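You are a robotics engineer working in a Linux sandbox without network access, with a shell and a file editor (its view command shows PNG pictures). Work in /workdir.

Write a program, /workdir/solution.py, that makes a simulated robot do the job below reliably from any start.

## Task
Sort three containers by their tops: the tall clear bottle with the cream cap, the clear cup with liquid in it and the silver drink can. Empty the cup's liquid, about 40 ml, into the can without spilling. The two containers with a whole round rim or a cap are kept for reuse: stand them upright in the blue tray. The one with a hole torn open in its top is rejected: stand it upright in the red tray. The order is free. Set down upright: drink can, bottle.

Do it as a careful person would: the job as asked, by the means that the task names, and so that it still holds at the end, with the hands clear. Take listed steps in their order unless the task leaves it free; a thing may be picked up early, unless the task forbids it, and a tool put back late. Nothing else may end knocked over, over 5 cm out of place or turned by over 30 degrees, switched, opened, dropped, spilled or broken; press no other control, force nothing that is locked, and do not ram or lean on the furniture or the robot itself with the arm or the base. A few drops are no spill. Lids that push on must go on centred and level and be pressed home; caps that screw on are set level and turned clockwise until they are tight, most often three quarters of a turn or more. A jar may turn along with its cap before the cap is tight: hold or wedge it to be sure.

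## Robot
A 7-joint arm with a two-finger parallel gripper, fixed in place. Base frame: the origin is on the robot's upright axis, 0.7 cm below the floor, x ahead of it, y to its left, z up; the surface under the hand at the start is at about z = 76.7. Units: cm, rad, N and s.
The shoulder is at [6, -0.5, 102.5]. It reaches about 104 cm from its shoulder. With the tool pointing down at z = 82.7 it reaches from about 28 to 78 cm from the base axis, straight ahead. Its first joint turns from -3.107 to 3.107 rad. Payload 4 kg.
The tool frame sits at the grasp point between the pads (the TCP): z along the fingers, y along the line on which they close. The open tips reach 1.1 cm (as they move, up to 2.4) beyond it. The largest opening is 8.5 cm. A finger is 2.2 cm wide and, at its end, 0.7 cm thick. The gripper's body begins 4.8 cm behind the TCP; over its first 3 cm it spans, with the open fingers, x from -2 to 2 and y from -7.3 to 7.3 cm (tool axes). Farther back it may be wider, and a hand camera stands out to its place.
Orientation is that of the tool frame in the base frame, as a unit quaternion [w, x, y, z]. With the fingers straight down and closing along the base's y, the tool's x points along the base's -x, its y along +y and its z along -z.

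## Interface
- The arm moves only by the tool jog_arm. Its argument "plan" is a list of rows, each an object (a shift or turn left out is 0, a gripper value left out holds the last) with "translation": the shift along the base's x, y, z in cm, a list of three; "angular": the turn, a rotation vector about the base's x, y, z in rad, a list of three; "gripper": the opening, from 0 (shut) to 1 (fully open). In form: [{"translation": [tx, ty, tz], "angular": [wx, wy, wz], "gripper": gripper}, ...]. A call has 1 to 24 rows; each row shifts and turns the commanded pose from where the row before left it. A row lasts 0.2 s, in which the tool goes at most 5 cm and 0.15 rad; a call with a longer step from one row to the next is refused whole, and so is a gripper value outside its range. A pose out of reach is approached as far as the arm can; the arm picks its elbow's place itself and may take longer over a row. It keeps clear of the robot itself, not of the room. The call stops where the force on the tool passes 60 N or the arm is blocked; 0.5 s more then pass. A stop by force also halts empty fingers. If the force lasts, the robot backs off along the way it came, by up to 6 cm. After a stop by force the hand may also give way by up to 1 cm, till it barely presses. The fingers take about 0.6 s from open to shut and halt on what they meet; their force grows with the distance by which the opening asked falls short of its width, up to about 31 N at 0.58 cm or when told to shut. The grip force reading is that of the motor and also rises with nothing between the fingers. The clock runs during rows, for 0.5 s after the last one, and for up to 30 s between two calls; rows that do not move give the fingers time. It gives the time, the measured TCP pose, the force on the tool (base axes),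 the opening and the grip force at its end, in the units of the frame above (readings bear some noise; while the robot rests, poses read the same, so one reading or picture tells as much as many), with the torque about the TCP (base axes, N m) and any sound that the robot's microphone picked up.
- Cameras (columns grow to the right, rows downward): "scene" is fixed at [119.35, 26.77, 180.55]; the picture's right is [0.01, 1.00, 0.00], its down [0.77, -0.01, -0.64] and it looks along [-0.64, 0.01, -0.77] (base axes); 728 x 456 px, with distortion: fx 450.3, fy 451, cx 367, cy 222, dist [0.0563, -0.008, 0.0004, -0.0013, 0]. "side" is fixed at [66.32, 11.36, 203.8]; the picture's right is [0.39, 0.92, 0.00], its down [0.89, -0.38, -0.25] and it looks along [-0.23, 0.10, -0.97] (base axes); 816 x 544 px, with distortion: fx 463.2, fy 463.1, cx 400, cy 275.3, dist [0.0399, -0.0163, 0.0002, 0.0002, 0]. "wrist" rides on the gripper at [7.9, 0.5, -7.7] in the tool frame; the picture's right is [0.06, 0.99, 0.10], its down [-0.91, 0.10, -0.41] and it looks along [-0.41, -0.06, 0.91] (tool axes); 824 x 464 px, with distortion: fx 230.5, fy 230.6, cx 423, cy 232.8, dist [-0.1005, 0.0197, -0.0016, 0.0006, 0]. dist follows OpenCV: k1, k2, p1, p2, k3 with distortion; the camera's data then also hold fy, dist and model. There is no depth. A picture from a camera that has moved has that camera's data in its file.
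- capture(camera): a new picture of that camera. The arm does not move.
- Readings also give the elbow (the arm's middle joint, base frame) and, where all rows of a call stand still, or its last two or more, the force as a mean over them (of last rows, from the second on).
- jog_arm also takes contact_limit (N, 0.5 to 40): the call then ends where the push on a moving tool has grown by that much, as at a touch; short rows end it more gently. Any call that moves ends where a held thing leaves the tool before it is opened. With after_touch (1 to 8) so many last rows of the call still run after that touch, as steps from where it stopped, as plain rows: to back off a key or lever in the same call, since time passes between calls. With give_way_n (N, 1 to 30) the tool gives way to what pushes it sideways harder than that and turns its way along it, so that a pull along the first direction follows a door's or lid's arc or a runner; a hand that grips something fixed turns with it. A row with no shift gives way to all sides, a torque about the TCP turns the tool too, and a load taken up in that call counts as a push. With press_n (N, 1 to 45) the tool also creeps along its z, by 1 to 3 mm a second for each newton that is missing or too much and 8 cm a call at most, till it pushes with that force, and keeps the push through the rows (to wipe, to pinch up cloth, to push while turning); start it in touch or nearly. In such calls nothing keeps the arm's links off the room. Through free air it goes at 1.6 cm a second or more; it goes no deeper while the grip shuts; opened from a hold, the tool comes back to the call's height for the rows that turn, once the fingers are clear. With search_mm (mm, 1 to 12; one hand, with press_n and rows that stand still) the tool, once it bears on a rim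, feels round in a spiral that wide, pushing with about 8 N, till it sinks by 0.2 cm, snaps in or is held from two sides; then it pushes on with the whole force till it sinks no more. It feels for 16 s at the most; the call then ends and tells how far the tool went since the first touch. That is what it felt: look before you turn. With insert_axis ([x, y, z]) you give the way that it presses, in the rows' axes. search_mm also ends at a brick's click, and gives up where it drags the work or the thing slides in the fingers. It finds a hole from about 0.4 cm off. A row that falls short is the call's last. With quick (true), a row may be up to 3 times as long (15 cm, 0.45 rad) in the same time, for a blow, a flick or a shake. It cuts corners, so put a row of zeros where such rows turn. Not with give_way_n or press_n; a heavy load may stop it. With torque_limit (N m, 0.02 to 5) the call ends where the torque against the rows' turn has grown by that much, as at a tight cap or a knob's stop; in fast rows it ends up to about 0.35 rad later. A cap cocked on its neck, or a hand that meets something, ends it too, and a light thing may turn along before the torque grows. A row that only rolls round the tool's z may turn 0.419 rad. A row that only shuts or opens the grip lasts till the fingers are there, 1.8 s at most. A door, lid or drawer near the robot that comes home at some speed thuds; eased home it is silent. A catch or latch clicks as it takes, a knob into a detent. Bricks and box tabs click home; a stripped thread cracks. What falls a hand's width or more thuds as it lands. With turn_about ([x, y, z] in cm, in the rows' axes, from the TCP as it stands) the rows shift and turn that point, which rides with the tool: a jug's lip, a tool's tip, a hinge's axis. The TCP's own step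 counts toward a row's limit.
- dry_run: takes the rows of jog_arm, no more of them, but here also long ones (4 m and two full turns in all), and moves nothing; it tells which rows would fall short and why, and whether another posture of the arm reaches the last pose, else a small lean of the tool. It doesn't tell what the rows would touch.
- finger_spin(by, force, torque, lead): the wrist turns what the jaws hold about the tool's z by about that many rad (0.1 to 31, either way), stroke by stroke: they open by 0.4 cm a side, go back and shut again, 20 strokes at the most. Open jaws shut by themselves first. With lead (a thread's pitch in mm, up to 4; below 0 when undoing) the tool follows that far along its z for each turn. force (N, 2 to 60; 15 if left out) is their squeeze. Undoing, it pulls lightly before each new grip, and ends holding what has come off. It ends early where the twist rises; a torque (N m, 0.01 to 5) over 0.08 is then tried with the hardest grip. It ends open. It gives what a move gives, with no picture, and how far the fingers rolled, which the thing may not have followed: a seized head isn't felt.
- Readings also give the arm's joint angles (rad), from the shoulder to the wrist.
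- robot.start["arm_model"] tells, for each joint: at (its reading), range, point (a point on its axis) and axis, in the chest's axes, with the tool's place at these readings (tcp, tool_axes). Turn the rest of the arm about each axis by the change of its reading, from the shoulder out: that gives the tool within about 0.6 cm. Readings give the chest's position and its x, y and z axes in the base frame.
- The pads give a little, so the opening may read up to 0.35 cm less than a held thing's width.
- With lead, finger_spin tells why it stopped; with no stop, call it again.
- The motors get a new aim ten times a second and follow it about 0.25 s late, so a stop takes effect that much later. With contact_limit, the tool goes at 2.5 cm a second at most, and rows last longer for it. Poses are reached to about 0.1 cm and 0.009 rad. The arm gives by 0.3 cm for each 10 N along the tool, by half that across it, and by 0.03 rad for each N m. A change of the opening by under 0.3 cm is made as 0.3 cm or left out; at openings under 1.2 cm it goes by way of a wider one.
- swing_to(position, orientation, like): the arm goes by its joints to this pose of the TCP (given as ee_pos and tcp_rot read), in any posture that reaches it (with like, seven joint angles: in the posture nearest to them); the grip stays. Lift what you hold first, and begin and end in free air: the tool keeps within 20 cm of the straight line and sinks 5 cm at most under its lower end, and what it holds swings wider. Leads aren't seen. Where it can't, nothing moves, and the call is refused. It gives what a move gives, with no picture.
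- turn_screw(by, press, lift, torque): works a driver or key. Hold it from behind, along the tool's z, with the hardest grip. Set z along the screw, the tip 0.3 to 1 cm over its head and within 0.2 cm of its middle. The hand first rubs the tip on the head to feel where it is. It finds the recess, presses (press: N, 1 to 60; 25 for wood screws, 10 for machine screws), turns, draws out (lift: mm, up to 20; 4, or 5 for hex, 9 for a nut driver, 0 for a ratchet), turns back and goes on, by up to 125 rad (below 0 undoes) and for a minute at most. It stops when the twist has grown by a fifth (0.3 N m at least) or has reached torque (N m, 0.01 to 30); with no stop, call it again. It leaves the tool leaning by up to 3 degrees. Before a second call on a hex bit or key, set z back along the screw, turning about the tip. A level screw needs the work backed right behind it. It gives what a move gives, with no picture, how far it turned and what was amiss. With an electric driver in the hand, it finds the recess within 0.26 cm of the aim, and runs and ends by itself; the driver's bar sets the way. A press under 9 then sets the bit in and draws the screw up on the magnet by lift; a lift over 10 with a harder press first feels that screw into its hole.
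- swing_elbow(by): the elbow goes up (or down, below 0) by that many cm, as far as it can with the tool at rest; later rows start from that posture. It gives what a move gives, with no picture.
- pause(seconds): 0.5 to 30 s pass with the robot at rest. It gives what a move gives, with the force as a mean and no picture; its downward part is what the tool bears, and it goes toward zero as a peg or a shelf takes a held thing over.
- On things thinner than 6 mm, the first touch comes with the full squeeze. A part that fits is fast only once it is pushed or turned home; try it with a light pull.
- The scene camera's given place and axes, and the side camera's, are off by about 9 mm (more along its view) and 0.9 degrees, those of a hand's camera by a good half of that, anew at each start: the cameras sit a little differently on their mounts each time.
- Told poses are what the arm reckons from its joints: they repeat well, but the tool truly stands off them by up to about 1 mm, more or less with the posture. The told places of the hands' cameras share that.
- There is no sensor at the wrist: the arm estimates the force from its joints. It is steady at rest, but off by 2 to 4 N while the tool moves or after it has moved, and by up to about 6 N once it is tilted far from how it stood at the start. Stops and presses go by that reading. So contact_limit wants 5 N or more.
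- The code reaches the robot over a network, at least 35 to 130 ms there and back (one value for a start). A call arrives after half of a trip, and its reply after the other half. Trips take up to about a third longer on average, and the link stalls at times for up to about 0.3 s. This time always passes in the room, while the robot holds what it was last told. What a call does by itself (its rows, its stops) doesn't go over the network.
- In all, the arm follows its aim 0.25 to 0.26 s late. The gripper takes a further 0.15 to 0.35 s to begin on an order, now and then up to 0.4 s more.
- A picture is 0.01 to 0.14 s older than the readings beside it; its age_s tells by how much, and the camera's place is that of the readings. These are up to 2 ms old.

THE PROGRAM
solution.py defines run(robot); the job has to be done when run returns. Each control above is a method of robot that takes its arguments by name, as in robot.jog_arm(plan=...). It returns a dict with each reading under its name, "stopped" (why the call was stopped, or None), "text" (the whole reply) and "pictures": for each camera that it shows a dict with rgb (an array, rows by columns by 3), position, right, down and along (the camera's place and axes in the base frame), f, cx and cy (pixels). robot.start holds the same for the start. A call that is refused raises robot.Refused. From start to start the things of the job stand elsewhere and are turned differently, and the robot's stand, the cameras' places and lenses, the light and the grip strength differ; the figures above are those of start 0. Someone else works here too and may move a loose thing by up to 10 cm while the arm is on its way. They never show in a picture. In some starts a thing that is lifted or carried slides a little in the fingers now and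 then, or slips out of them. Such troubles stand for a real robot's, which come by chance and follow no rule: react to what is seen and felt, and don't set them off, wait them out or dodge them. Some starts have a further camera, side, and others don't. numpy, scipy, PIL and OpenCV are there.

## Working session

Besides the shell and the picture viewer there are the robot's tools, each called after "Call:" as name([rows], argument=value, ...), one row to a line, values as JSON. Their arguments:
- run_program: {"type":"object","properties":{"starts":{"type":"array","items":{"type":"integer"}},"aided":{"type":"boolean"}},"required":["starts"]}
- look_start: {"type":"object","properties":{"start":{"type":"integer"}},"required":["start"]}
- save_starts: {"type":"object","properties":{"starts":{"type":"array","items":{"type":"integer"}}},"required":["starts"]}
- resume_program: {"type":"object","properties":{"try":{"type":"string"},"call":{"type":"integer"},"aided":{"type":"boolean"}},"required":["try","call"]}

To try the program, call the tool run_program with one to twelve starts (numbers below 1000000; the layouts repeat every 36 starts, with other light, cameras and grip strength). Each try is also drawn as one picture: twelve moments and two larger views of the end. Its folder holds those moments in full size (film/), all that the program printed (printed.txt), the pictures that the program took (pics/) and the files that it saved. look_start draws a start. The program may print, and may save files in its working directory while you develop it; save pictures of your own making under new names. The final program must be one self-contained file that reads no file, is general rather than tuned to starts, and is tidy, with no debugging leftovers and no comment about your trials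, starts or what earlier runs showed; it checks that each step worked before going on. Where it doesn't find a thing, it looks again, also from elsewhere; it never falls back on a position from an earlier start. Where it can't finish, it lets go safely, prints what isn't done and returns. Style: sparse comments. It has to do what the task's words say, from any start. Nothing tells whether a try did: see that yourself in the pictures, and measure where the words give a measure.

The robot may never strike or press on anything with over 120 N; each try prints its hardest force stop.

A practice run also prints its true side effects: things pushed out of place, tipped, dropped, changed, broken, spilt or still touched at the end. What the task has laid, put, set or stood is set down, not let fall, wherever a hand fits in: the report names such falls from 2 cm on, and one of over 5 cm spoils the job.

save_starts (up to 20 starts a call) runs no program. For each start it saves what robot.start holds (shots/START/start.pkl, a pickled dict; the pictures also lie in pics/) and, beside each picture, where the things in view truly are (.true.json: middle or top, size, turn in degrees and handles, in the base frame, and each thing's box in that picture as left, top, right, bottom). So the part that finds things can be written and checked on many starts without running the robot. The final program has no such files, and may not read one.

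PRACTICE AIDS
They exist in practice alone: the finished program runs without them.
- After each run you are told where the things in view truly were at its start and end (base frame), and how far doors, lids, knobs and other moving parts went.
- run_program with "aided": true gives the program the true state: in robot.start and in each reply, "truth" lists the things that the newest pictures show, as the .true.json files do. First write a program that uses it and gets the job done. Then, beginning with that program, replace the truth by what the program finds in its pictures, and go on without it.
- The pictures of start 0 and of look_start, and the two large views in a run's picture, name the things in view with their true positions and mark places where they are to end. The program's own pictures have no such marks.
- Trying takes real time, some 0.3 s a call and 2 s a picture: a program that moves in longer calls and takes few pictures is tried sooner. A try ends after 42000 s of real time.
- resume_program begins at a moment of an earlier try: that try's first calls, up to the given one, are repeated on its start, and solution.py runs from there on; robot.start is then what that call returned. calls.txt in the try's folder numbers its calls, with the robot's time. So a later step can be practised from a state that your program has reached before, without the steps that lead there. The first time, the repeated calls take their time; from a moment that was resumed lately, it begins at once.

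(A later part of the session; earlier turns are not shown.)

```bash
cd /workdir && wc -l src/*.py && cat src/p3_job.py
```

```text
  171 src/aided_job.py
   71 src/dev.py
   17 src/exp3.py
   12 src/exp4.py
   23 src/exp5.py
    5 src/exp6.py
   20 src/exp7.py
   42 src/exp_can.py
   39 src/exp_can2.py
   21 src/exp_head.py
  103 src/p0_head.py
  215 src/p1_kin.py
  130 src/p2_vis.py
  180 src/p2b_find.py
  487 src/p3_job.py
 1536 total


# ---------------------------------------------------------------- the job

# Camera places (bearing, distance from the shoulder, height over the bench) with the hand's turn and pitch.
SURVEY = [(-90, 42, 50, 40, 70), (-70, 44, 36, 70, 30), (-50, 45, 50, -50, 90), (-15, 42, 34, 55, 62),
          (5, 52, 40, 0, 100), (25, 42, 52, -50, 60), (45, 45, 36, -75, 25), (65, 44, 48, 30, 80),
          (50, 68, 50, -25, 42), (22, 68, 48, 20, 42), (-6, 68, 50, -15, 42), (-34, 68, 48, 20, 42),
          (-62, 68, 50, -20, 42), (-90, 68, 48, 20, 42)]
LOOK_TILT, FULL_TILT = 38, 102
FAN = 18  # how far the hand turns either way about a frail thing to feel its width


class Job:
    def __init__(self, robot):
        self.robot, self.arm = robot, Arm(robot)
        self.trays = blue, red = Tray("blue tray", (-1, 0.5, 0.5)), Tray("red tray", (1, -1, 0))
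        self.cup = Thing("cup", blue, rings=((0, 3.47), (5.9, 2.75), (4.3, 2.97)), girth=3.5, height=6.05,
                         seat=(-0.45, 0, 2.15), width=6.85, pitches=(48, 40, 56))
        self.can = Thing("can", red, rings=((0, 2.6),), girth=2.9, height=14.6,
                         seat=(0.4, 0, 2.9), width=5.4, pitches=(58, 50, 66, 42), frail=True)
        self.bottle = Thing("bottle", blue, rings=((0, 1.61),), girth=3.4, height=18.05,
                            seat=(0, 0, 1.4), width=3.2, pitches=(45, 15, 25, 35, 55, 70))
        self.things = self.cup, self.can, self.bottle
        self.mount = np.zeros(6)
        self.bench = 76.0
        self.surveys = 0
        self.hole = None
        self.emptied = False
        self.held = self.pitch = self.seat = self.opening = None

    # ------------------------------------------------------------ planning

    def others(self, *but):
        return [item for item in self.things + self.trays
                if item.top is not None and item is not self.held and item not in but]

    def crowding(self, poses, opening, *but):
        """A cost for how near the hand comes to anything; infinite where it might touch."""
        balls = hand_balls(opening)
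        points = np.array([p + balls[:, :3] @ R.T for p, R in poses])
        gaps = [points[..., 2] - self.bench + 1,
                norm(points[..., :2] - SHOULDER[:2]) - 6 + np.maximum(0, points[..., 2] - SHOULDER[2] - 10)]
        for item in self.others(*but):
            aside = (np.abs(item.outside(points) + 0.25) - 0.3 if item in self.trays
                     else norm(points[..., :2] - item.top[:2]) - item.girth)
            gaps.append(np.hypot(np.maximum(aside, 0), np.maximum(points[..., 2] - item.top[2], 0)))
        gap = (np.min(gaps, 0) - balls[:, 3]).min()
        return np.inf if gap < 0.25 else 2 * max(0, 1 / gap - 0.5)

    def carry_height(self, thing):
        tallest = max([self.bench + 14] + [item.top[2] for item in self.others(thing)])
        return tallest + 2.5 + thing.height - thing.seat[2]

    def drops(self, thing, top, back=0):
        """Stations that come from `back` behind and then straight down to hold the thing with its top at `top`."""
        seat, pitches = (self.seat, [self.pitch]) if self.held else (thing.seat, thing.pitches)
        found = []
        for pitch, turn in product(pitches, range(-130, 131, 10)):
            heading = bearing(top) + turn
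            low = top - rot_z(np.radians(heading)) @ seat
            high = np.r_[low[:2], self.carry_height(thing)]
            way = [high - s * back * level(heading) for s in (1, 0.5)] + list(np.linspace(high, low, 9))
            poses = [(p, tool(heading, pitch)) for p in way]
            cost = self.crowding(poses, OPEN, thing) + (turn / 110) ** 4 + abs(pitch - thing.pitches[0]) / 30
            if thing.frail and top is thing.top:
                fan = [thing.grasp(heading + aside, pitch) for aside in (-FAN, FAN)]
                cost += self.crowding(fan, thing.width + 1, thing)
            found += stations(poses, cost, heading, pitch)
        return found

    def places(self, thing):
        tray, found = thing.tray, []
        shared = sum(other.tray is tray for other in self.things) > 1
        for shift in (-4.6, 4.6) if shared else (0,):
            top = tray.top + shift * level(tray.heading) + (thing.height - tray.depth) * UP
            if all(norm((other.top - top)[:2]) > other.girth + thing.girth + 0.4
                   for other in self.others(thing, *self.trays)):
                found += self.drops(thing, top, back=18)
        return found

    def pour_pose(self, heading, pitch, seat, tilt, gap=0.8):
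        """The hand's pose with the cup's lip over the hole and its wall `gap` from the can."""
        can, cup, ahead = self.can, self.cup, level(heading)
        aim = 0.8 * self.hole - 0.35 * ahead
        inset = aim @ ahead + np.sqrt(can.girth ** 2 - norm(np.cross(aim, ahead)) ** 2)
        wall = np.radians(max(0, 84 - tilt))
        rise = min(inset * np.tan(wall) + gap / np.cos(wall), (cup.height + 1) * np.sin(wall) + gap)
        lip = rot_z(np.radians(heading)) @ rot_y(np.radians(tilt)) @ np.add(seat, [cup.radius, 0, 0])
        return can.top + aim + rise * UP - lip, tool(heading, pitch + tilt)

    def pours(self):
        cup, found = self.cup, []
        for pitch, turn in product([self.pitch] if self.held else cup.pitches, range(-150, 151, 10)):
            heading = bearing(self.can.top) + turn
            behind = np.r_[(self.can.top - 13 * level(heading))[:2], self.carry_height(cup)]
            poses = [(behind, tool(heading, pitch))]
            poses += [self.pour_pose(heading, pitch, cup.seat, tilt) for tilt in np.linspace(10, FULL_TILT, 7)]
            far_hole = 1 + unit(self.hole) @ level(heading)
            found += stations(poses, self.crowding(poses, cup.width, cup) + 0.7 * far_hole, heading, pitch)
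        return found

    def outlooks(self, item):
        """Stations with two places from which the camera sees the item."""
        far = norm((item.top - SHOULDER)[:2]) > 62
        pitch = self.pitch or (40 if far else 70)
        size = 12 if item in self.trays else 4
        backs = (size + 14, size + 6) if self.held else (8 if far else 2,)
        found = []
        for back, turn in product(backs, range(-120, 121, 20)):
            heading, poses = bearing(item.top) + turn, []
            for side in (-1, 1):
                R = tool(heading - 12 * side, pitch)
                p = item.top - back * level(heading) + 6 * side * level(heading + 90) + (18 + size) * UP - R @ CAMERA
                p[2] = self.carry_height(self.held) if self.held else max(p[2], self.bench + 24)
                poses.append((p, R))
            found += stations(poses, self.crowding(poses, OPEN) + (back < backs[0]), heading, pitch)
        return found

    # ------------------------------------------------------------ moving

    def lose_hold(self):
        thing, self.held, self.pitch = self.held, None, None
        thing.top = np.r_[self.arm.p[:2], thing.top[2]]
        raise Trouble(f"the {thing.name} slipped out of the fingers")

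    def check_hold(self):
        """Trouble if the fingers are empty; a light hold that has gone slack is tightened, once."""
        arm = self.arm
        if self.held is None:
            return
        if self.opening is None:
            if arm.squeeze < 2 and arm.feel() < 1:
                self.lose_hold()
        elif arm.squeeze < 0.7 and arm.feel() < 0.45:
            arm.grip(self.opening - 0.3)
            self.opening = None
            self.check_hold()
            self.see_seat(self.look())

    def go(self, move, *args, **options):
        """Make a move, and take it up again where it ended only because the load shifted."""
        for _ in range(3):
            there = move(*args, **options)
            slipped = self.arm.slipped
            self.check_hold()
            if there:
                return
            if not slipped:
                break
        raise Trouble("the arm was stopped on its way")

    def enter(self, choices, *later):
        """Go to the best station among `choices`, with an eye to the stations that follow."""
        arm, laden = self.arm, self.held is not None
        for _ in range(10):
            ranked = rank(arm.joints, [choices, *later], laden) or rank(arm.joints, [choices], laden)
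            if not ranked:
                break
            station = ranked[0]
            there = arm.swing(*station.poses[0], station.joints[0], self.pitch)
            blocked = arm.reading["stopped"] and not arm.slipped
            self.check_hold()
            if there and arm.reaches(station.poses[1:]):
                return station
            if blocked:
                break
            choices = [choice for choice in choices if choice is not station]
        raise Trouble("the arm found no way there")

    def rise(self):
        arm = self.arm
        if self.held:
            self.go(arm.move, np.r_[arm.p[:2], self.carry_height(self.held)], tool(heading_of(arm.R), self.pitch))
        else:
            arm.move(np.r_[arm.p[:2], max(arm.p[2] + 3, self.bench + 27)])

    # ------------------------------------------------------------ looking

    def look(self):
        self.arm.rest()
        picture = self.robot.capture(camera="wrist")["pictures"]["wrist"]
        p, R = self.arm.measured()
        hidden = [np.r_[p + R @ ball[:3], ball[3] + 0.25]
                  for ball in hand_balls(self.arm.reading["grip_width"]) if ball[2] > -8]
        if self.held:
            turn = R @ tool(0, self.pitch).T
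            hidden += [np.r_[p + turn @ ball[:3], ball[3]] for ball in self.held.balls(self.seat)]
        return View(picture, hidden, self.mount)

    def see_tray(self, tray, views, middle, reach):
        standing = [ball for thing in self.others(*self.trays) for ball in thing.balls(thing.top)]
        found = find_tray(tray, [replace(view, hidden=view.hidden + standing) for view in views], middle, reach)
        if found:
            tray.top, tray.heading, tray.half = found.top, found.heading, found.half
        return found is not None

    def see_seat(self, view):
        """Measure how the held thing sits in the fingers; gives the view in the axes of the upright hand."""
        p, R = self.arm.measured()
        turn = tool(0, self.pitch) @ R.T
        upright = {key: turn @ view.picture[key] for key in ("right", "down", "along")}
        view = View({**view.picture, **upright, "position": turn @ (view.picture["position"] - p)}, [], self.mount)
        seat = find_seat(self.held, view, self.seat)
        if seat is None:
            raise Trouble(f"the {self.held.name} sits askew in the fingers")
        self.seat = seat
        return view

    def inspect(self, item):
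        """Find a thing or tray anew around its last place; its place is None afterwards if it is not there."""
        station = self.enter(self.outlooks(item))
        views = [self.look()]
        self.go(self.arm.move, *station.poses[1])
        views.append(self.look())
        if item in self.trays:
            if not self.see_tray(item, views, item.top, 14):
                item.top = None
            return views
        before, item.top = item.top, None
        for top in sightings(item, views, np.r_[before[:2], self.bench], 14, 0.54):
            if abs(top[2] - before[2]) < 0.6:
                top = fit_ring(views, np.r_[top[:2], before[2]], item.radius, (0.001, 0.3))
            if item is self.can:
                self.hole = find_hole(views, top)
            if item is not self.can or self.hole is not None or self.emptied:
                item.top = top
                break
        return views

    def look_for(self, item):
        self.inspect(item)
        if item.top is None:
            raise Trouble(f"the {item.name} is no longer where it stood")

    def recalibrate(self, views):
        """Correct the camera's mount, then find the trays and with them the bench's height."""
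        self.mount = calibrate(views)
        views = [replace(view, mount=self.mount) for view in views]
        for tray in self.trays:
            if not self.see_tray(tray, views, np.array([30, 0, self.bench + tray.height]), 80):
                tray.top = None
        self.bench = np.mean([tray.top[2] - tray.height for tray in self.others(*self.things)] or self.bench)
        return views

    def survey(self):
        """Look over the whole bench, each time from other places, and find the trays and the missing containers."""
        twist = (0, 14, -14)[self.surveys]
        self.surveys += 1
        views = [self.look()]
        for way, out, height, turn, pitch in SURVEY:
            heading = way + twist + turn
            R = tool(heading, pitch)
            p = np.r_[(SHOULDER + out * level(way + twist))[:2], self.bench + height] - R @ CAMERA
            with suppress(Trouble):
                self.enter(stations([(p, R)], 0, heading, pitch))
                views.append(self.look())
        views = self.recalibrate(views)
        missing, close = [thing for thing in reversed(self.things) if thing.top is None], []
        for thing in missing:
            for top in sightings(thing, views, np.array([38, -5, self.bench]), 85, 0.38)[:3]:
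                thing.top = top
                if self.outlooks(thing):
                    close += self.inspect(thing)
                else:
                    thing.top = None
                if thing.top is not None:
                    break
        views = self.recalibrate(views + close)
        for thing in missing:
            if thing.top is not None:
                thing.top = fit_top(thing, views, thing.top, self.bench)

    # ------------------------------------------------------------ handling

    def approach(self, thing):
        """Bring the open fingers round the thing, looking at it on the way down; None if it is not there."""
        arm = self.arm
        later = [self.pours()] if thing is self.cup and not self.emptied else []
        station = self.enter(self.drops(thing, thing.top), *later, self.places(thing))
        offset = station.poses[-1][0] - thing.top
        for rise, step in ((thing.seat[2] + 3.5, 1.5), (0, 0.6)):
            top = spot_thing(thing, self.look(), thing.top, 1.2)
            if top is None or not arm.move(top + offset + rise * UP, step=step, contact_limit=10):
                arm.move(station.poses[0][0])
                return None
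            thing.top = top
        return station

    def clasp(self, thing):
        arm = self.arm
        arm.grip(thing.width + 0.5, thing.width - 0.65)
        self.opening = None
        return arm.squeeze > 5 and abs(arm.reading["grip_width"] - thing.width) < 0.5

    def pinch(self, thing, station, turn, opening):
        """The squeeze on the thing at this opening, with the hand turned about it."""
        arm = self.arm
        arm.grip(opening + 0.5)
        if not arm.move(*thing.grasp(station.heading + np.clip(turn, -FAN, FAN), station.pitch)):
            return 0.0
        arm.grip(opening)
        return arm.feel()

    def ease_on(self, thing, station):
        """Feel for a frail thing's widest diameter and hold it lightly there; a millimetre more may crush it."""
        fan, turns = np.linspace(-FAN, FAN, 9), np.arange(3 - FAN, FAN - 2)
        weights = np.exp(-((turns[:, None] - fan) / 7) ** 2)
        tries = (0, 1.5), (0, 1), (0, 1), (-5, 1), (5, 1), (-10, 1), (10, 1), (0, 0.7)
        for opening in thing.width + np.linspace(0.2, -0.3, 6):
            felt = [min(self.pinch(thing, station, turn, opening), 1) for turn in fan]
            firm = weights @ felt / weights.sum(1).max()
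            if firm.max() > 0.35:
                self.opening, best = opening, turns[firm.argmax()]
                if any(self.pinch(thing, station, best + aside, opening) > least for aside, least in tries):
                    return True
                if max(felt) > 0.8:
                    break
        return False

    def pick(self, thing):
        for _ in range(3):
            station = self.approach(thing)
            if station and (self.ease_on(thing, station) if thing.frail else self.clasp(thing)):
                self.held, self.pitch, self.seat = thing, station.pitch, np.array(thing.seat)
                self.go(self.arm.move, self.arm.p + 2 * UP, step=0.5)
                self.rise()
                return
            self.arm.grip(OPEN)
            self.rise()
            self.look_for(thing)
        raise Trouble(f"the {thing.name} could not be gripped")

    def tip(self, heading, tilt, rate, gap=0.8):
        """Tilt the cup about its lip to `tilt`, by `rate` degrees a row."""
        arm = self.arm
        now = np.degrees(np.arctan2(-arm.R[2, 2], arm.R[:, 2] @ level(heading))) - self.pitch
        off = arm.p - self.pour_pose(heading, self.pitch, self.seat, now, gap)[0]
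        poses = []
        for s in np.linspace(0, 1, int(max(abs(tilt - now) / rate, norm(off) / 0.4)) + 2)[1:]:
            p, R = self.pour_pose(heading, self.pitch, self.seat, now + s * (tilt - now), gap)
            poses.append((p + (1 - s) ** 2 * off, R))
        return arm.follow(poses)

    def line_up(self):
        """Bring the cup over the can, tilted just short of pouring; None if the can is not there."""
        station = self.enter(self.pours(), self.places(self.cup))
        for close in (False, True):
            view = self.look()
            self.see_seat(view)
            top = spot_thing(self.can, view, self.can.top, 1.5)
            if top is None:
                self.go(self.arm.move, *station.poses[0])
                return None
            self.can.top = top
            if not close:
                pose = self.pour_pose(station.heading, self.pitch, self.seat, LOOK_TILT, 1.8)
                self.go(self.arm.move, *pose, step=0.7)
        return station

    def pour(self):
        cup = self.cup
        for _ in range(3):
            station = self.line_up()
            if station is None:
                self.look_for(self.can)
                continue
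            self.go(self.tip, station.heading, 45, 1.5)
            self.go(self.tip, station.heading, 90, 1.95)
            self.go(self.tip, station.heading, FULL_TILT, 2.5)
            self.arm.rest(2)
            self.go(self.tip, station.heading, LOOK_TILT, 4, gap=1.8)
            self.go(self.arm.move, *station.poses[0])
            view = self.see_seat(self.look())
            if best_place(cup.rings[2:], [view], self.seat, 0.4)[0] < 0.58:
                self.emptied, cup.rings = True, cup.rings[:2]
                return
        raise Trouble("the cup could not be emptied into the can")

    def touch_down(self, low):
        """Lower the held thing towards the hand's place `low` until it bears on something; gives how far above."""
        arm = self.arm
        self.go(arm.move, low + 5 * UP, contact_limit=12)
        heights = np.r_[4.55:1.2:8j, 1:-0.4 if self.held.frail else -1.6:16j]
        if arm.follow([(low + z * UP, arm.R) for z in heights], contact_limit=6) and not self.held.frail:
            raise Trouble(f"the {self.held.name} met nothing to stand on")
        return arm.p[2] - low[2]

    def release(self):
        thing, arm = self.held, self.arm
        arm.grip(thing.width + 0.6, OPEN)
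        self.held = self.pitch = None
        self.rise()

    def stand(self, thing, top):
        """Let go of the thing and see whether it stands at `top`."""
        thing.top = top
        self.release()
        top = spot_thing(thing, self.look(), top, 2)
        if top is None:
            self.look_for(thing)
        else:
            thing.top = top

    def place(self, thing):
        tray, early = thing.tray, None
        for _ in range(5):
            before = tray.ends
            station = self.enter(self.places(thing))
            if not self.see_tray(tray, [self.look()], tray.top, 12):
                self.look_for(tray)
                station = self.enter(self.places(thing))
            elif max(norm(tray.ends - end).min() for end in before) > 0.9:
                continue
            low = station.poses[-1][0]
            self.go(self.arm.move, *station.poses[2])
            above = self.touch_down(low)
            if above < 1.2 or (early is not None and above > early - 0.5):
                middle = low + rot_z(np.radians(station.heading)) @ self.seat
                return self.stand(thing, np.r_[middle[:2], tray.top[2] - tray.depth + thing.height])
            early = above
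            self.rise()
        raise Trouble(f"the {thing.name} could not be stood in the {tray.name}")

    def let_go(self):
        """After trouble: stand a held thing where it came from, or else where the hand is, and clear the hand."""
        thing, arm = self.held, self.arm
        with suppress(Trouble):
            if thing:
                self.rise()
                station = self.enter(self.drops(thing, thing.top))
                self.touch_down(station.poses[-1][0])
                self.release()
        if self.held:
            arm.move(np.r_[arm.p[:2], self.bench + thing.height - self.seat[2] - 1], step=0.4, contact_limit=7)
            self.release()
        arm.grip(OPEN)
        self.rise()

    # ------------------------------------------------------------ the whole

    def is_sorted(self, thing):
        return (thing.top is not None and thing.tray.top is not None and (self.emptied or thing is not self.cup)
                and thing.tray.outside(thing.top) < 1 - thing.girth)

    def sort(self, thing):
        pouring = thing is self.cup and not self.emptied
        for item in [thing, thing.tray] + [self.can] * pouring:
            if item.top is None:
                raise Trouble(f"the {item.name} was not found standing on the bench")
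        self.pick(thing)
        if pouring:
            self.pour()
        self.place(thing)

    def check(self, thing):
        views = self.inspect(thing)
        self.see_tray(thing.tray, views, thing.tray.top, 12)

    def attempt(self, step, *args):
        try:
            step(*args)
        except (Trouble, self.robot.Refused) as trouble:
            print(f"Trouble: {trouble}.")
            self.let_go()

    def run(self):
        for _ in range(2):
            for thing, _ in product(self.things, range(3)):
                if len(self.others()) < 5 and self.surveys < 3:
                    self.attempt(self.survey)
                if not self.is_sorted(thing):
                    self.attempt(self.sort, thing)
            for thing in filter(self.is_sorted, reversed(self.things)):
                self.attempt(self.check, thing)
            if all(map(self.is_sorted, self.things)):
                break
        self.rise()
        if not self.emptied:
            print("Not done: the cup has not been emptied into the can.")
        for thing in self.things:
            if not self.is_sorted(thing):
                print(f"Not done: the {thing.name} does not stand in the {thing.tray.name}.")


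def run(robot):
    Job(robot).run()
```

View /workdir/runs/047_start711807/film.png

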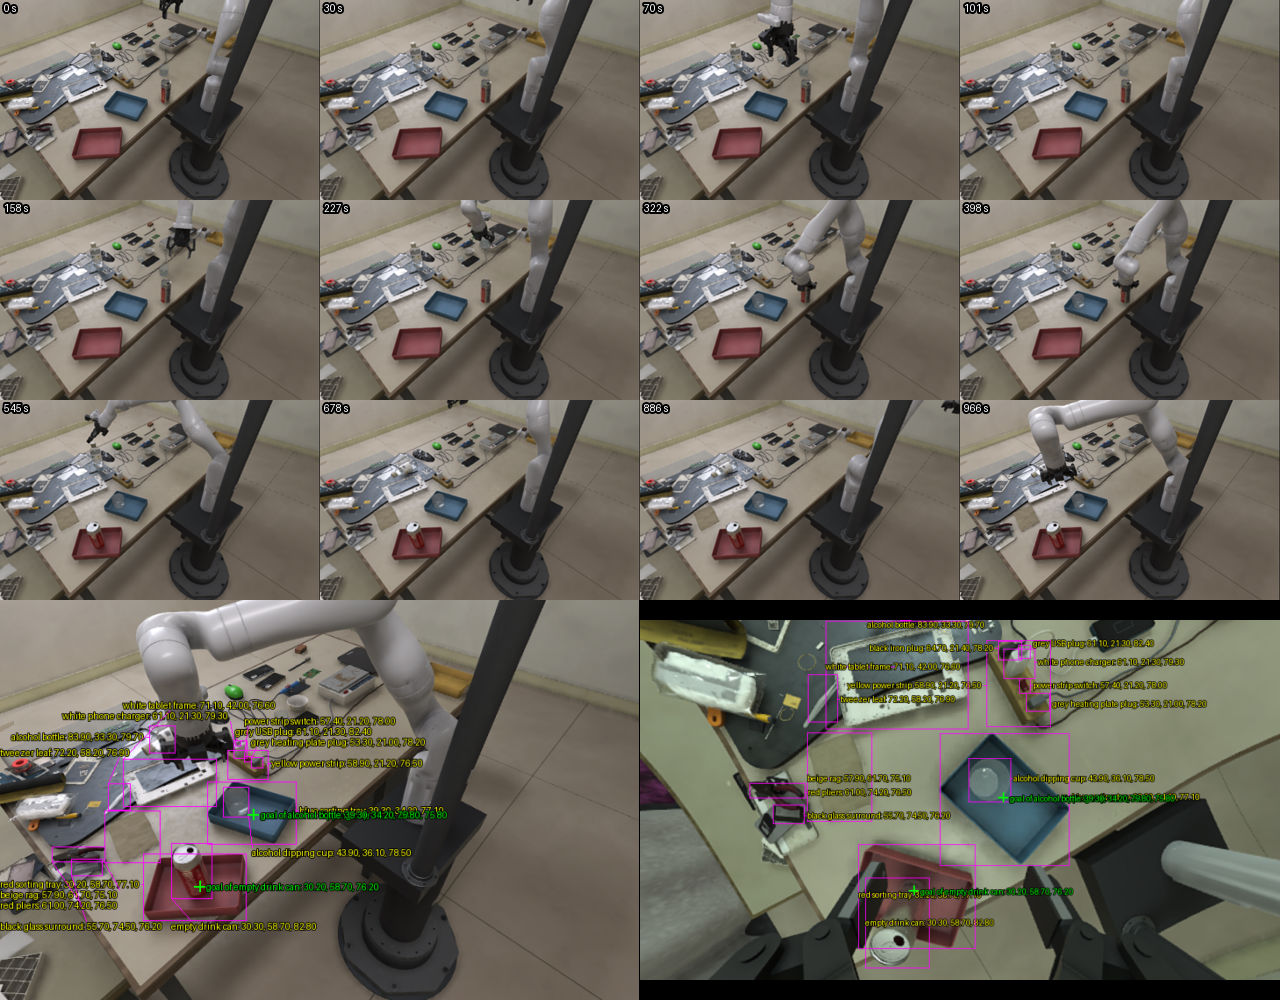

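```bash
cd /workdir && cat src/p0_head.py src/p1_kin.py
```

```text
"""Empty the cup into the can, then stand cup and bottle in the blue tray and the can in the red one.

Lengths are in cm; headings, pitches and tilts are in degrees.
"""
from contextlib import suppress
from dataclasses import dataclass, field, replace
from itertools import combinations, product

import cv2
import numpy as np
from scipy.optimize import least_squares
from scipy.sparse import coo_matrix
from scipy.sparse.csgraph import connected_components
from scipy.spatial.transform import Rotation

UP = np.array([0.0, 0.0, 1.0])


class Trouble(Exception):
    """A step did not work out."""


@dataclass(eq=False)
class Tray:
    """A tray, placed by the middle of its rim and the heading of its long side."""
    name: str
    colour: tuple  # weights of log red, green and blue that set it off
    half: np.ndarray = field(default_factory=lambda: np.array([10.45, 7.2]))
    height: float = 4.0
    depth: float = 3.55
    top: np.ndarray = None
    heading: float = 0.0

    @property
    def ends(self):
        return self.top + self.half[0] * level(self.heading + np.array([0, 180]))

    def outside(self, points):
        """Level distance beyond the rim; negative inside."""
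        d = np.abs(((points - self.top) @ rot_z(np.radians(self.heading)))[..., :2]) - self.half
        return norm(np.maximum(d, 0)) + np.minimum(d.max(-1), 0)


@dataclass(eq=False)
class Thing:
    """An upright round container, placed by the middle of its top."""
    name: str
    tray: Tray
    rings: tuple  # (depth below the top, radius) of its round edges, the top first
    girth: float
    height: float
    seat: tuple  # its top when held: ahead of, beside and above the TCP
    width: float
    pitches: tuple  # of the fingers, the best first
    frail: bool = False
    top: np.ndarray = None

    @property
    def radius(self):
        return self.rings[0][1]

    def grasp(self, heading, pitch):
        return self.top - rot_z(np.radians(heading)) @ self.seat, tool(heading, pitch)

    def balls(self, top):
        return [np.r_[top - depth * UP, min(self.girth, self.radius + 0.4 * depth) + 0.2]
                for depth in np.arange(0.8, self.height - 2, 1.5)]


def norm(v):
    return np.linalg.norm(v, axis=-1)


def unit(v):
    return v / np.maximum(norm(v), 1e-9)[..., None]


def wrap(degrees):
    return (degrees + 180) % 360 - 180


def level(heading):
    a = np.radians(heading)
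    return np.stack([np.cos(a), np.sin(a), np.zeros_like(a)], -1)


def axis_turn(angle, i, j):
    m = np.zeros(np.shape(angle) + (3, 3))
    m[..., 3 - i - j, 3 - i - j] = 1
    m[..., i, i] = m[..., j, j] = np.cos(angle)
    m[..., j, i] = np.sin(angle)
    m[..., i, j] = -np.sin(angle)
    return m


def rot_z(angle):
    return axis_turn(angle, 0, 1)


def rot_y(angle):
    return axis_turn(angle, 2, 0)


# ---------------------------------------------------------------- the arm

SHOULDER = np.array([6.0, 0.0, 102.5])
UPPER_ARM, FOREARM, HAND = 42.08, 31.44, 30.95
JOINT_ENDS = np.array([3.054, 2.199, 3.054, 2.531, 3.054, 2.042, 3.054])
ELBOW_TWISTS = np.linspace(-1.05, 1.05, 15)
MAST = np.array([-7.0, 17.5])
CAMERA = np.array([7.9, 0.0, -7.8])
OPEN = 8.5
HALF_ROLL = np.diag([-1.0, -1.0, 1.0])


def bearing(p):
    return np.degrees(np.arctan2(p[1] - SHOULDER[1], p[0] - SHOULDER[0]))


def tool(heading, pitch):
    """Tool axes for fingers that point `pitch` below the level and close level, the camera on top."""
    return rot_z(np.radians(heading)) @ rot_y(np.radians(90.0 + pitch)) @ HALF_ROLL


def heading_of(R):
    return np.degrees(np.arctan2(R[..., 0, 1], -R[..., 1, 1]))


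def forward(q):
    upper = rot_z(q[..., 0]) @ rot_y(q[..., 1])
    fore = upper @ rot_z(-q[..., 2]) @ rot_y(q[..., 3])
    hand = fore @ rot_z(-q[..., 4]) @ rot_y(q[..., 5]) @ rot_z(-q[..., 6]) @ HALF_ROLL
    return SHOULDER + UPPER_ARM * upper[..., 2] + FOREARM * fore[..., 2] + HAND * hand[..., 2], hand


def postures(poses):
    """Joint angles and their strain for each pose, over the elbow twists and both bends of the wrist."""
    p, R = (np.array(x)[:, None] for x in zip(*poses))
    wrist = p - HAND * R[..., 2] - SHOULDER
    span, out = norm(wrist), np.maximum(norm(wrist[..., :2]), 1e-6)
    q4 = np.arccos(np.clip((span ** 2 - UPPER_ARM ** 2 - FOREARM ** 2) / (2 * UPPER_ARM * FOREARM), -1, 1))
    q3 = np.tile(ELBOW_TWISTS, 2)
    bend = np.repeat([1, -1], len(ELBOW_TWISTS))
    skew = np.arcsin(np.clip(FOREARM * np.sin(q4) * np.sin(q3) / out, -1, 1))
    q1 = np.arctan2(wrist[..., 1], wrist[..., 0]) + skew
    q2 = (np.arctan2(out * np.cos(skew), wrist[..., 2])
          - np.arctan2(FOREARM * np.sin(q4) * np.cos(q3), UPPER_ARM + FOREARM * np.cos(q4)))
    upper = rot_z(q1) @ rot_y(q2)
    m = np.swapaxes(upper @ rot_z(-q3) @ rot_y(q4), -1, -2) @ R @ HALF_ROLL
    q5 = -np.arctan2(bend * m[..., 1, 2], bend * m[..., 0, 2])
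    q6 = bend * np.arccos(np.clip(m[..., 2, 2], -1, 1))
    q7 = -np.arctan2(bend * m[..., 2, 1], -bend * m[..., 2, 0])
    q = np.stack(np.broadcast_arrays(q1, q2, q3, q4, q5, q6, q7), -1)

    margin = JOINT_ENDS - np.abs(q)
    margin[..., 3] = np.minimum(2 * margin[..., 3], q4 - 0.2)
    elbow = SHOULDER + UPPER_ARM * upper[..., 2]
    strain = (3 * (np.maximum(0, 1 - margin / 0.6) ** 2).sum(-1) + 0.5 * q3 ** 2
              + np.maximum(0, 1 - np.abs(q6) / 0.35) + np.maximum(0, 2 - out / 10))
    barred = (margin.min(-1) < 0.1) | (np.abs(skew) > 1.1) | (out < 10) | (elbow[..., 2] < SHOULDER[2] + 3)
    for share, room in ((0, 12), (0.5, 10), (1, 14)):
        barred |= norm((elbow + share * (SHOULDER + wrist - elbow))[..., :2] - MAST) < room
    return q, np.where(barred, np.inf, strain)


@dataclass(eq=False)
class Station:
    """Poses that the arm can run through in one posture."""
    poses: list
    joints: np.ndarray
    cost: float
    heading: float
    pitch: float


def stations(poses, cost, heading, pitch):
    if not np.isfinite(cost):
        return []
    q, strain = postures(poses)
    jump = np.abs(np.diff(q, axis=0)).max((0, 2), initial=0)
    total = np.where(jump < 1.0, cost + strain.max(0) + jump, np.inf)
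    best = total.reshape(-1, 5).argmin(1) + np.arange(0, len(total), 5)
    return [Station(poses, q[:, k], total[k], heading, pitch) for k in best if np.isfinite(total[k])]


def swing_cost(q0, q1, laden):
    cost = 0.15 * np.abs(q1 - q0).sum(-1)
    if not laden:
        return cost
    upright = forward(q0)[1][..., 2, :]
    cosine = np.min([(forward(q0 + s * (q1 - q0))[1][..., 2, :] * upright).sum(-1) for s in (0.25, 0.5, 0.75)], 0)
    lean = np.degrees(np.arccos(np.clip(cosine, -1, 1)))
    return np.where(lean < 30, cost + lean / 15, np.inf)


def rank(q, stages, laden):
    """The first stage's stations from which a held thing can go on through the later stages, best first."""
    if not all(stages):
        return []
    ahead = np.array([s.cost for s in stages[-1]])
    for here, there in zip(stages[-2::-1], stages[:0:-1]):
        entries, pitches = np.array([s.joints[0] for s in there]), np.array([s.pitch for s in there])
        ahead = np.array([s.cost + np.min(swing_cost(s.joints[0], entries[pitches == s.pitch], True)
                                          + ahead[pitches == s.pitch], initial=np.inf) for s in here])
    ahead = ahead + swing_cost(q, np.array([s.joints[0] for s in stages[0]]), laden)
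    return [stages[0][k] for k in np.argsort(ahead) if np.isfinite(ahead[k])]


def hand_balls(opening):
    """Balls (x, y, z, radius) in the tool frame that cover fingers, gripper, camera and wrist."""
    h = opening / 2
    finger = [(h + 0.35, z, 0.45) for z in (2.1 - 0.27 * h, 0.3, -0.7, -1.8)]
    finger += [(h + 1.0, -3.2, 1.0), (0.6 * h + 3.2, -5.0, 1.4), (0.4 * h + 4.1, -7.0, 1.5), (3.8, -9.0, 2.2)]
    balls = [(x, side * y, z, r) for y, z, r in finger for x in (-0.7, 0.7) for side in (-1, 1)]
    balls += [(x, y, -5.9, 1.1) for x in (-1, 1) for y in (-3, -1, 1, 3)]
    balls += [(0, 0, -12, 4.2), (0, 0, -17, 4.8), (0, 0, -22, 5), (0, 0, -27, 5.2), (0, 0, -32, 6),
              (7.9, 0, -8.7, 2.2), (5.5, 2.5, -18, 2.5), (5.5, -2.5, -18, 2.5)]
    return np.array(balls)


class Arm:
    """The robot's controls; keeps the commanded pose, on which the rows build."""

    def __init__(self, robot):
        self.robot = robot
        self.reading = robot.start
        self.p, self.R = self.measured()

    @property
    def joints(self):
        return np.array(self.reading["joint angles"])

    @property
    def squeeze(self):
        return self.reading["grip_force"]

    @property
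    def slipped(self):
        return "left the tool" in (self.reading["stopped"] or "")

    def measured(self):
        w, x, y, z = self.reading["tcp_rot"]
        return np.array(self.reading["ee_pos"], float), Rotation.from_quat([x, y, z, w]).as_matrix()

    def arrived(self, p, R):
        at, axes = self.measured()
        there = (not self.reading["stopped"] and norm(at - p) < 0.5
                 and Rotation.from_matrix(R @ axes.T).magnitude() < 0.04)
        self.p, self.R = (p, R) if there else (at, axes)
        return there

    def rows(self, poses):
        before = [(self.p, self.R)] + poses[:-1]
        return [{"translation": (p - p0).tolist(), "angular": Rotation.from_matrix(R @ R0.T).as_rotvec().tolist()}
                for (p0, R0), (p, R) in zip(before, poses)]

    def reaches(self, poses):
        return not poses or "fall short" not in self.robot.dry_run(plan=self.rows(poses))["text"]

    def follow(self, poses, **options):
        for k in range(0, len(poses), 24):
            part = poses[k:k + 24]
            self.reading = self.robot.jog_arm(plan=self.rows(part), **options)
            if not self.arrived(*part[-1]):
                return False
        return True

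    def line(self, p, R, step, arc=0.0):
        """Poses that ease in and out on the way to a pose, straight or bent by `arc` rad round the shoulder."""
        shift = SHOULDER + rot_z(-arc) @ (p - SHOULDER) - self.p
        turn = Rotation.from_matrix(rot_z(-arc) @ R @ self.R.T).as_rotvec()
        count = int(max((norm(shift) + 80 * abs(arc)) / step, (norm(turn) + abs(arc)) / 0.09)) + 2
        shares = (1 - np.cos(np.linspace(0, np.pi, count + 1)[1:])) / 2
        return [(SHOULDER + rot_z(s * arc) @ (self.p + s * shift - SHOULDER),
                 rot_z(s * arc) @ Rotation.from_rotvec(s * turn).as_matrix() @ self.R) for s in shares]

    def move(self, p, R=None, step=1.5, **options):
        return self.follow(self.line(p, self.R if R is None else R, step), **options)

    def sweep(self, p, R):
        poses = self.line(p, R, 2.8, np.radians(wrap(bearing(p) - bearing(self.p))))
        return self.reaches(poses[::-(len(poses) // 24 + 1)][::-1]) and self.follow(poses)

    def swing(self, p, R, q, pitch=None, splits=3):
        """Go by the joints, in legs short enough to hold the height and, with `pitch`, a held thing upright."""
        shares = np.array([[0.25], [0.5], [0.75]])
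        way, axes = forward(self.joints + shares * (q - self.joints))
        off = way - (self.p + shares * (p - self.p))
        leans = pitch is not None and (axes[:, 2] @ R[2]).min() < np.cos(np.radians(7))
        if splits and (leans or off[:, 2].min() < -1.5 or norm(off).max() > 12):
            via = way[1] - off[1, 2] * UP, axes[1] if pitch is None else tool(heading_of(axes[1]), pitch)
            (choices,), (strain,) = postures([via])
            gap = np.where(np.isfinite(strain), norm(choices - (self.joints + q) / 2), np.inf)
            if gap.min() < 1.2:
                return (self.swing(*via, choices[gap.argmin()], pitch, splits - 1)
                        and self.swing(p, R, q, pitch, splits - 1))
        x, y, z, w = Rotation.from_matrix(R).as_quat().tolist()
        try:
            self.reading = self.robot.swing_to(position=p.tolist(), orientation=[w, x, y, z], like=q.tolist())
        except self.robot.Refused:
            return self.sweep(p, R)
        return self.arrived(p, R)

    def grip(self, *openings):
        for opening in openings:
            self.reading = self.robot.jog_arm(plan=[{"gripper": float(opening) / OPEN}, {}, {}])

    def rest(self, seconds=0.5):
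        self.reading = self.robot.pause(seconds=seconds)

    def feel(self):
        """The squeeze as the mean of three readings."""
        total = self.squeeze
        for _ in range(2):
            self.rest()
            total += self.squeeze
        return total / 3
```

```bash
cd /workdir && cat src/p2_vis.py src/p2b_find.py; ls runs/047_start711807/pics | grep png | tr '\n' ' '
```

```text
# ---------------------------------------------------------------- the hand camera

@dataclass(eq=False)
class View:
    """A picture of the hand camera; balls in `hidden` block its sight, `mount` corrects its told place."""
    picture: dict
    hidden: list
    mount: np.ndarray

    def __post_init__(self):
        told = self.picture
        self.rgb = np.ascontiguousarray(told["rgb"], np.uint8)
        self.f = told["f"]
        self.lens = np.array([[self.f, 0, told["cx"]], [0, told.get("fy", self.f), told["cy"]], [0, 0, 1]])
        self.dist = np.array(told.get("dist", np.zeros(5)), float)
        axes = Rotation.from_matrix(np.column_stack([told["right"], told["down"], told["along"]]))
        self.p = told["position"] + axes.apply(self.mount[:3])
        self.R = (axes * Rotation.from_rotvec(self.mount[3:])).as_matrix()

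        rows, columns = self.rgb.shape[:2]
        fan = self.rays(np.stack(np.meshgrid(np.arange(1.5, columns, 4), np.arange(1.5, rows, 4)), -1))
        self.widest = (fan @ self.R[:, 2]).min() ** -2 - 1
        balls = np.reshape(self.hidden, (-1, 4))
        to = balls[:, :3] - self.p
        free = (fan @ to.T < np.sqrt(np.maximum(norm(to) ** 2 - balls[:, 3] ** 2, 0))).all(-1)
        free = cv2.resize(np.uint8(free), (columns, rows), interpolation=cv2.INTER_NEAREST)
        self.clear = cv2.erode(free, np.ones((7, 7)), borderValue=0)

    def rays(self, pixels):
        flat = cv2.undistortPointsIter(np.array(pixels, float).reshape(-1, 1, 2), self.lens, self.dist,
                                       None, None, (3, 40, 1e-8))[:, 0]
        return (unit(np.c_[flat, np.ones(len(flat))]) @ self.R.T).reshape(np.shape(pixels)[:-1] + (3,))

    def project(self, points):
        local = (points - self.p) @ self.R
        x, y = np.moveaxis(local[..., :2] / np.maximum(local[..., 2:], 1e-3), -1, 0)
        k1, k2, p1, p2, k3 = self.dist
        r = np.minimum(x * x + y * y, self.widest)
        gain = 1 + r * (k1 + r * (k2 + r * k3)) + np.clip(2 * (p1 * y + p2 * x), -0.1, 0.1)
        return np.stack([x * gain + p2 * r, y * gain + p1 * r], -1) * np.diag(self.lens)[:2] + self.lens[:2, 2]

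    def colours(self, points, detail):
        """The Lab colours at level points, smoothed over `detail` cm, and which of the points are in sight."""
        pixels = self.project(points)
        sigma = max(0.6, detail * self.f / max(self.p[2] - points[0, 0, 2], 5))
        (left, right), (top, bottom) = (np.clip([x.min() - 5 * sigma, x.max() + 5 * sigma], 0, size - 1).astype(int)
                                        for x, size in zip(pixels.T, self.clear.T.shape))
        lab = cv2.cvtColor(np.float32(self.rgb[top:bottom + 1, left:right + 1]) / 255, cv2.COLOR_RGB2Lab)
        return sample(blur(lab * np.float32([1, 1.5, 1.5]), sigma), pixels - (left, top)), sample(self.clear, pixels)


def sample(image, pixels):
    pixels = np.clip(pixels, -9, 9999).astype(np.float32)
    return cv2.remap(image, pixels[..., 0], pixels[..., 1], cv2.INTER_LINEAR)


def blur(image, sigma):
    return cv2.GaussianBlur(image, (0, 0), sigma)


def spread(image, kernel):
    return cv2.filter2D(np.float32(image), -1, np.float32(kernel), borderType=cv2.BORDER_CONSTANT)


def grid(middle, reach, cell):
    steps = cell * np.arange(-int(reach / cell), int(reach / cell) + 1)
    x, y = np.meshgrid(steps, steps)
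    return middle + np.stack([x, y, 0 * x], -1)


def peak(score):
    return np.unravel_index(score.argmax(), score.shape)


def on_level(eyes, rays, z):
    return eyes + rays * (z - eyes[:, 2:]) / rays[:, 2:]


def soften(errors, scale):
    """Residuals whose squares level off beyond `scale`, so that strays count little."""
    return np.sign(errors) * scale * np.sqrt(np.log1p((errors / scale) ** 2))


def calibrate(views):
    """The shift and turn of the camera on its mount that makes the rays to like features meet."""
    views = [replace(view, mount=np.zeros(6)) for view in views]
    sift = cv2.SIFT_create(1500, contrastThreshold=0.02, enable_precise_upscale=True)
    rays, marks = [], []
    for view in views:
        spots, mark = sift.detectAndCompute(cv2.cvtColor(view.rgb, cv2.COLOR_RGB2GRAY), view.clear)
        rays.append(view.rays([spot.pt for spot in spots]) if len(spots) > 1 else np.zeros((0, 3)))
        marks.append(np.sqrt(mark / mark.sum(1, keepdims=True)) if len(spots) > 1 else None)
    first = np.cumsum([0] + [len(r) for r in rays])
    links = []
    for i, j in combinations([k for k, mark in enumerate(marks) if mark is not None], 2):
        gap = 1 - marks[i] @ marks[j].T
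        own, mate = np.arange(len(gap)), gap.argmin(1)
        best, second = np.partition(gap, 1, axis=1)[:, :2].T
        askew = (unit(np.cross(views[j].p - views[i].p, rays[i])) * rays[j][mate]).sum(1)
        good = (best < 0.6 * second) & (gap.argmin(0)[mate] == own) & (np.abs(askew) < 0.06)
        links += zip(first[i] + own[good], first[j] + mate[good])
    if len(links) < 50:
        raise Trouble("the pictures show too little")
    track = connected_components(coo_matrix((np.ones(len(links)), np.transpose(links)), (first[-1],) * 2), False)[1]
    R = np.repeat([view.R for view in views], np.diff(first), 0)
    p = np.repeat([view.p for view in views], np.diff(first), 0)
    local = np.einsum("nji,nj->ni", R, np.vstack(rays))

    def misses(mount, used):
        which = np.unique(track[used], return_inverse=True)[1]
        along = np.einsum("nij,nj->ni", R[used], Rotation.from_rotvec(mount[3:]).apply(local[used]))
        eye = p[used] + R[used] @ mount[:3]
        depth = np.ones(len(eye))
        for _ in range(2):
            across = (np.eye(3) - along[:, :, None] * along[:, None]) / depth[:, None, None] ** 2
            a, b = np.zeros((which.max() + 1, 3, 3)) + 1e-14 * np.eye(3), np.zeros((which.max() + 1, 3, 1))
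            np.add.at(a, which, across)
            np.add.at(b, which, across @ eye[..., None])
            to = np.linalg.solve(a, b)[which, :, 0] - eye
            depth = np.clip((to * along).sum(1), 5, 150)
        return np.cross(to, along) / depth[:, None] * views[0].f

    mount, linked = np.zeros(6), np.bincount(track)[track] > 1
    likely = np.repeat([0.6, 0.01], 3)
    for limit in (15, 5, 2, 1.2, 1.2):
        used = linked & ~np.isin(track, track[linked][norm(misses(mount, linked)) > limit])
        mount = least_squares(lambda m: np.r_[misses(m, used).ravel(), 0.3 * m / likely], mount,
                              loss="soft_l1", f_scale=limit / 4, x_scale=likely).x
    return mount


# ---------------------------------------------------------------- finding things

def find_tray(tray, views, middle, reach):
    """The tray as it stands within `reach` of `middle`, or None."""
    cell = 0.5
    points = grid(middle, reach + 16, cell)
    tints = [blur(np.log(view.rgb + np.float32(6)) @ np.float32(tray.colour), 1) for view in views]
    total = count = 0
    for view, tint in zip(views, tints):
        pixels = view.project(points)
        seen = sample(view.clear, pixels)
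        total, count = total + seen * np.minimum(sample(tint, pixels), 0.6), count + seen
    seen, mean = np.minimum(count, 1), total / np.maximum(count, 1)
    away = norm(points - middle) / reach
    near = (away <= 1) * (1 - 0.1 * away)
    fits = []
    for heading in range(0, 180, 6):
        beyond = replace(tray, top=np.zeros(3), heading=heading).outside(grid(0, 16, cell))
        zones = beyond < -0.3, (beyond > 0.5) & (beyond < 3.5)
        areas = [np.maximum(spread(seen, zone), 1) for zone in zones]
        inner, outer = (spread(mean, zone) / area for zone, area in zip(zones, areas))
        score = near * (inner - outer) / np.sqrt(1 / areas[0] + 1 / areas[1])
        at = peak(score)
        if inner[at] > 0.1 and inner[at] - outer[at] > 0.2 and areas[0][at] > 0.5 * zones[0].sum():
            fits.append((score[at], heading, points[at], (inner[at] + outer[at]) / 2))
    if not fits:
        return None

    _, heading, top, divide = max(fits)
    eyes, rays = [], []
    for view, tint in zip(views, tints):
        mask = cv2.morphologyEx(np.uint8(tint > divide), cv2.MORPH_OPEN, np.ones((3, 3)))
        outline = np.argwhere(cv2.morphologyEx(mask, cv2.MORPH_GRADIENT, np.ones((3, 3))) * view.clear)
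        if len(outline):
            rays += [ray for ray in view.rays(outline[:, ::-1]) if ray[2] < -0.3]
            eyes += [view.p] * (len(rays) - len(eyes))
    eyes, rays = np.reshape(eyes, (-1, 3)), np.reshape(rays, (-1, 3))

    def placed(x):
        return replace(tray, top=x[:3], heading=x[3], half=x[4:])

    def off_outline(x):
        return np.min([placed(x).outside(on_level(eyes, rays, x[2] - down)) + 0.1 * down
                       for down in np.linspace(0, tray.height, 4)], 0)

    x = first = np.r_[top, heading, tray.half]
    slack = np.array([3, 3, 1.5, 10, 0.3, 0.3] if len(views) > 2 else [3, 3, 0.01, 10, 0.01, 0.01])
    for limit in (2.0, 0.6):
        close = np.abs(off_outline(x)) < limit
        eyes, rays = eyes[close], rays[close]
        x = least_squares(lambda x: np.r_[soften(off_outline(x), limit / 4), (x - first) / slack], x).x
    return placed(x) if len(rays) > 100 else None


def ring_map(view, points, radius):
    """For each point of a grid, how well edges follow a level ring around it, and how much of that is in sight."""
    cell = norm(points[0, 1] - points[0, 0])
    patch, seen = view.colours(points, 0.4 * cell)
    patch = blur(patch, 0.8)
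    slope = (cv2.Scharr(patch, -1, 1, 0) + 1j * cv2.Scharr(patch, -1, 0, 1)) / 32
    grain = seen * (slope ** 2).sum(-1) / ((np.abs(slope) ** 2).sum(-1) + 0.3)
    x, y, _ = np.moveaxis(grid(0, radius + 3 * cell, cell), -1, 0)
    ring = np.exp(-((np.hypot(x, y) - radius) / cell) ** 2)
    ring, twice = ring / ring.sum(), 2 * np.arctan2(y, x)
    return spread(grain.real, ring * np.cos(twice)) + spread(grain.imag, ring * np.sin(twice)), spread(seen, ring)


def likeness(rings, views, middle, reach, cell=0.12):
    """A level grid around `middle`, and how well the rings (depth, radius) show below each of its points."""
    points = grid(middle, reach + 4, cell)
    total, weight = 0, 0.22 * len(rings)
    for view in views:
        if not sample(view.clear, view.project(points[::16, ::16])).any():
            continue
        away = norm(view.p - points)
        worth = (max(view.p[2] - middle[2], 0) / away) ** 2 * np.minimum(1, 35 / away)
        for depth, radius in rings:
            score, seen = ring_map(view, points - depth * UP, radius)
            total, weight = total + worth * score, weight + worth * seen
    return points, np.where(np.abs(points - middle).max(-1) <= reach, total / weight, -1)


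def best_place(rings, views, middle, reach):
    points, score = likeness(rings, views, middle, reach)
    return score.max(), points[peak(score)]


def fit_ring(views, top, radius, slack):
    """The middle of the level ring that fits the edges; `slack` is how far its height and radius may change."""
    x = first = np.r_[top, radius]
    spokes = level(np.arange(0, 360, 4.0))
    for span in (0.4, 0.25, 0.2):
        steps = np.linspace(-span, span, 33)
        points = x[:3] + (x[3] + steps)[:, None] * spokes[:, None]
        eyes, edges = [], []
        for view in views:
            patch, seen = view.colours(points, 0.04)
            slope = norm(np.gradient(blur(patch, 1), axis=1))
            edge = points[np.arange(len(spokes)), (slope * np.exp(-(steps / span) ** 2)).argmax(1)]
            edges.append(edge[seen.all(1) & (unit(view.p - top)[2] > 0.5)])
            eyes.append(np.tile(view.p, (len(edges[-1]), 1)))
        eyes, edges = np.vstack(eyes), np.vstack(edges)

        def errors(x):
            off = norm(on_level(eyes, edges - eyes, x[2]) - x[:3]) - x[3]
            return np.r_[soften(off, 0.06), 0.1 * (x - first) / np.r_[1, 1, slack]]

        x = least_squares(errors, x).x
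    return x[:3]


def fit_top(thing, views, top, bench):
    """The thing's top from several views; a sunken lid must not make it seem shorter than it is."""
    top = fit_ring(views, top, thing.radius, (1, 0.3))
    return np.r_[top[:2], max(top[2], bench + thing.height)]


def distinct(guesses, apart):
    """The guesses (quality, place) that have no better one nearby, best first."""
    kept = []
    for quality, place in sorted(guesses, key=lambda guess: -guess[0]):
        if all(norm(place - other) > apart for _, other in kept):
            kept.append((quality, place))
    return kept


def likely_places(rings, views, middle, reach):
    """The three best places for the rings; a wide reach is searched coarsely and tile by tile."""
    half, cell = (17, 0.2) if reach > 17 else (reach, 0.12)
    guesses = []
    for tile in grid(middle, reach, 2 * half).reshape(-1, 3):
        points, score = likeness(rings, views, tile, half, cell)
        score[norm(points - middle) > reach] = -1
        for _ in range(3):
            place = points[peak(score)].copy()
            guesses.append((score.max(), place))
            score[norm(points - place) < 2.5] = -1
    return [place for _, place in distinct(guesses, 2.5)[:3]]


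def sightings(thing, views, foot, reach, least):
    """Where several views show the thing's top within `reach` of `foot`, on the bench or a mat; best first."""
    places = [place for rise in (0.1, 1.1)
              for place in likely_places(thing.rings, views, foot + (thing.height + rise) * UP, reach)]
    guesses = [best_place(thing.rings, views, place + z * UP, 1) for place in places for z in np.linspace(-0.6, 0.6, 5)]
    return [fit_top(thing, views, top, foot[2]) for quality, top in distinct(guesses, 5) if quality > least]


def spot_thing(thing, view, middle, reach):
    """The thing's top if one view shows it within `reach` of `middle` and on that very level; else None."""
    quality, top = best_place(thing.rings, [view], middle, reach)
    return fit_ring([view], top, thing.radius, (0.001, 0.3)) if quality > 0.48 else None


def find_seat(thing, view, seat):
    """Where a held thing's top is now, in axes that stand at the TCP with the fingers closing along y; or None."""
    guesses = []
    for rise in np.linspace(-2, 1.6, 19):
        points, score = likeness(thing.rings[:2], [view], seat + rise * UP, 2)
        score -= 0.04 * norm(points - seat) + (np.abs(points[..., 1]) > 0.45)
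        guesses.append((score.max(), points[peak(score)]))
    quality, top = max(guesses, key=lambda guess: guess[0])
    return fit_ring([view], top, thing.radius, (0.3, 0.001)) if quality > 0.25 else None


def find_hole(views, top):
    """The level offset of the dark opening in a can's lid, or None."""
    points = grid(top - 0.35 * UP, 3.2, 0.06)
    away = norm(grid(0, 1.2, 0.06))
    disc, collar = away < 0.6, (away > 0.95) & (away < 1.2)
    score = 0
    for view in views:
        light = np.log(view.colours(points, 0.04)[0][..., 0] + 5)
        darker = np.clip(spread(light, collar / collar.sum() - disc / disc.sum()), -0.5, 0.5)
        score = score + (darker + ring_map(view, points, 0.78)[0]) / len(views)
    offsets = (points - top) * [1, 1, 0]
    score[norm(offsets) > 1.8] = 0
    return offsets[peak(score)] if score.max() > 0.8 else None
000_scene.png 000_side.png 000_wrist.png 002_wrist.png 006_wrist.png 011_wrist.png 017_wrist.png 021_wrist.png 025_wrist.png 029_wrist.png 033_wrist.png 040_wrist.png 045_wrist.png 050_wrist.png 055_wrist.png 060_wrist.png 065_wrist.png 070_wrist.png 076_wrist.png 080_wrist.png 086_wrist.png 090_wrist.png 095_wrist.png 098_wrist.png 104_wrist.png 108_wrist.png 118_wrist.png 121_wrist.png 131_wrist.png 135_wrist.png 144_wrist.png 149_wrist.png 152_wrist.png 319_wrist.png 328_wrist.png 333_wrist.png 337_wrist.png 350_wrist.png 358_wrist.png 361_wrist.png 365_wrist.png 369_wrist.png 373_wrist.png 378_wrist.png 381_wrist.png 384_wrist.png 387_wrist.png 390_wrist.png 396_wrist.png 400_wrist.png 404_wrist.png 408_wrist.png 413_wrist.png 417_wrist.png 421_wrist.png 428_wrist.png 431_wrist.png 437_wrist.png 440_wrist.png 447_wrist.png 451_wrist.png 455_wrist.png 458_wrist.png 460_wrist.png 464_wrist.png 468_wrist.png 473_wrist.png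 476_wrist.png 479_wrist.png 482_wrist.png 485_wrist.png 490_wrist.png 495_wrist.png 499_wrist.png 503_wrist.png 507_wrist.png 511_wrist.png 516_wrist.png 522_wrist.png 525_wrist.png 529_wrist.png 532_wrist.png 536_wrist.png 539_wrist.png 550_wrist.png 553_wrist.png 557_wrist.png 560_wrist.png 
```

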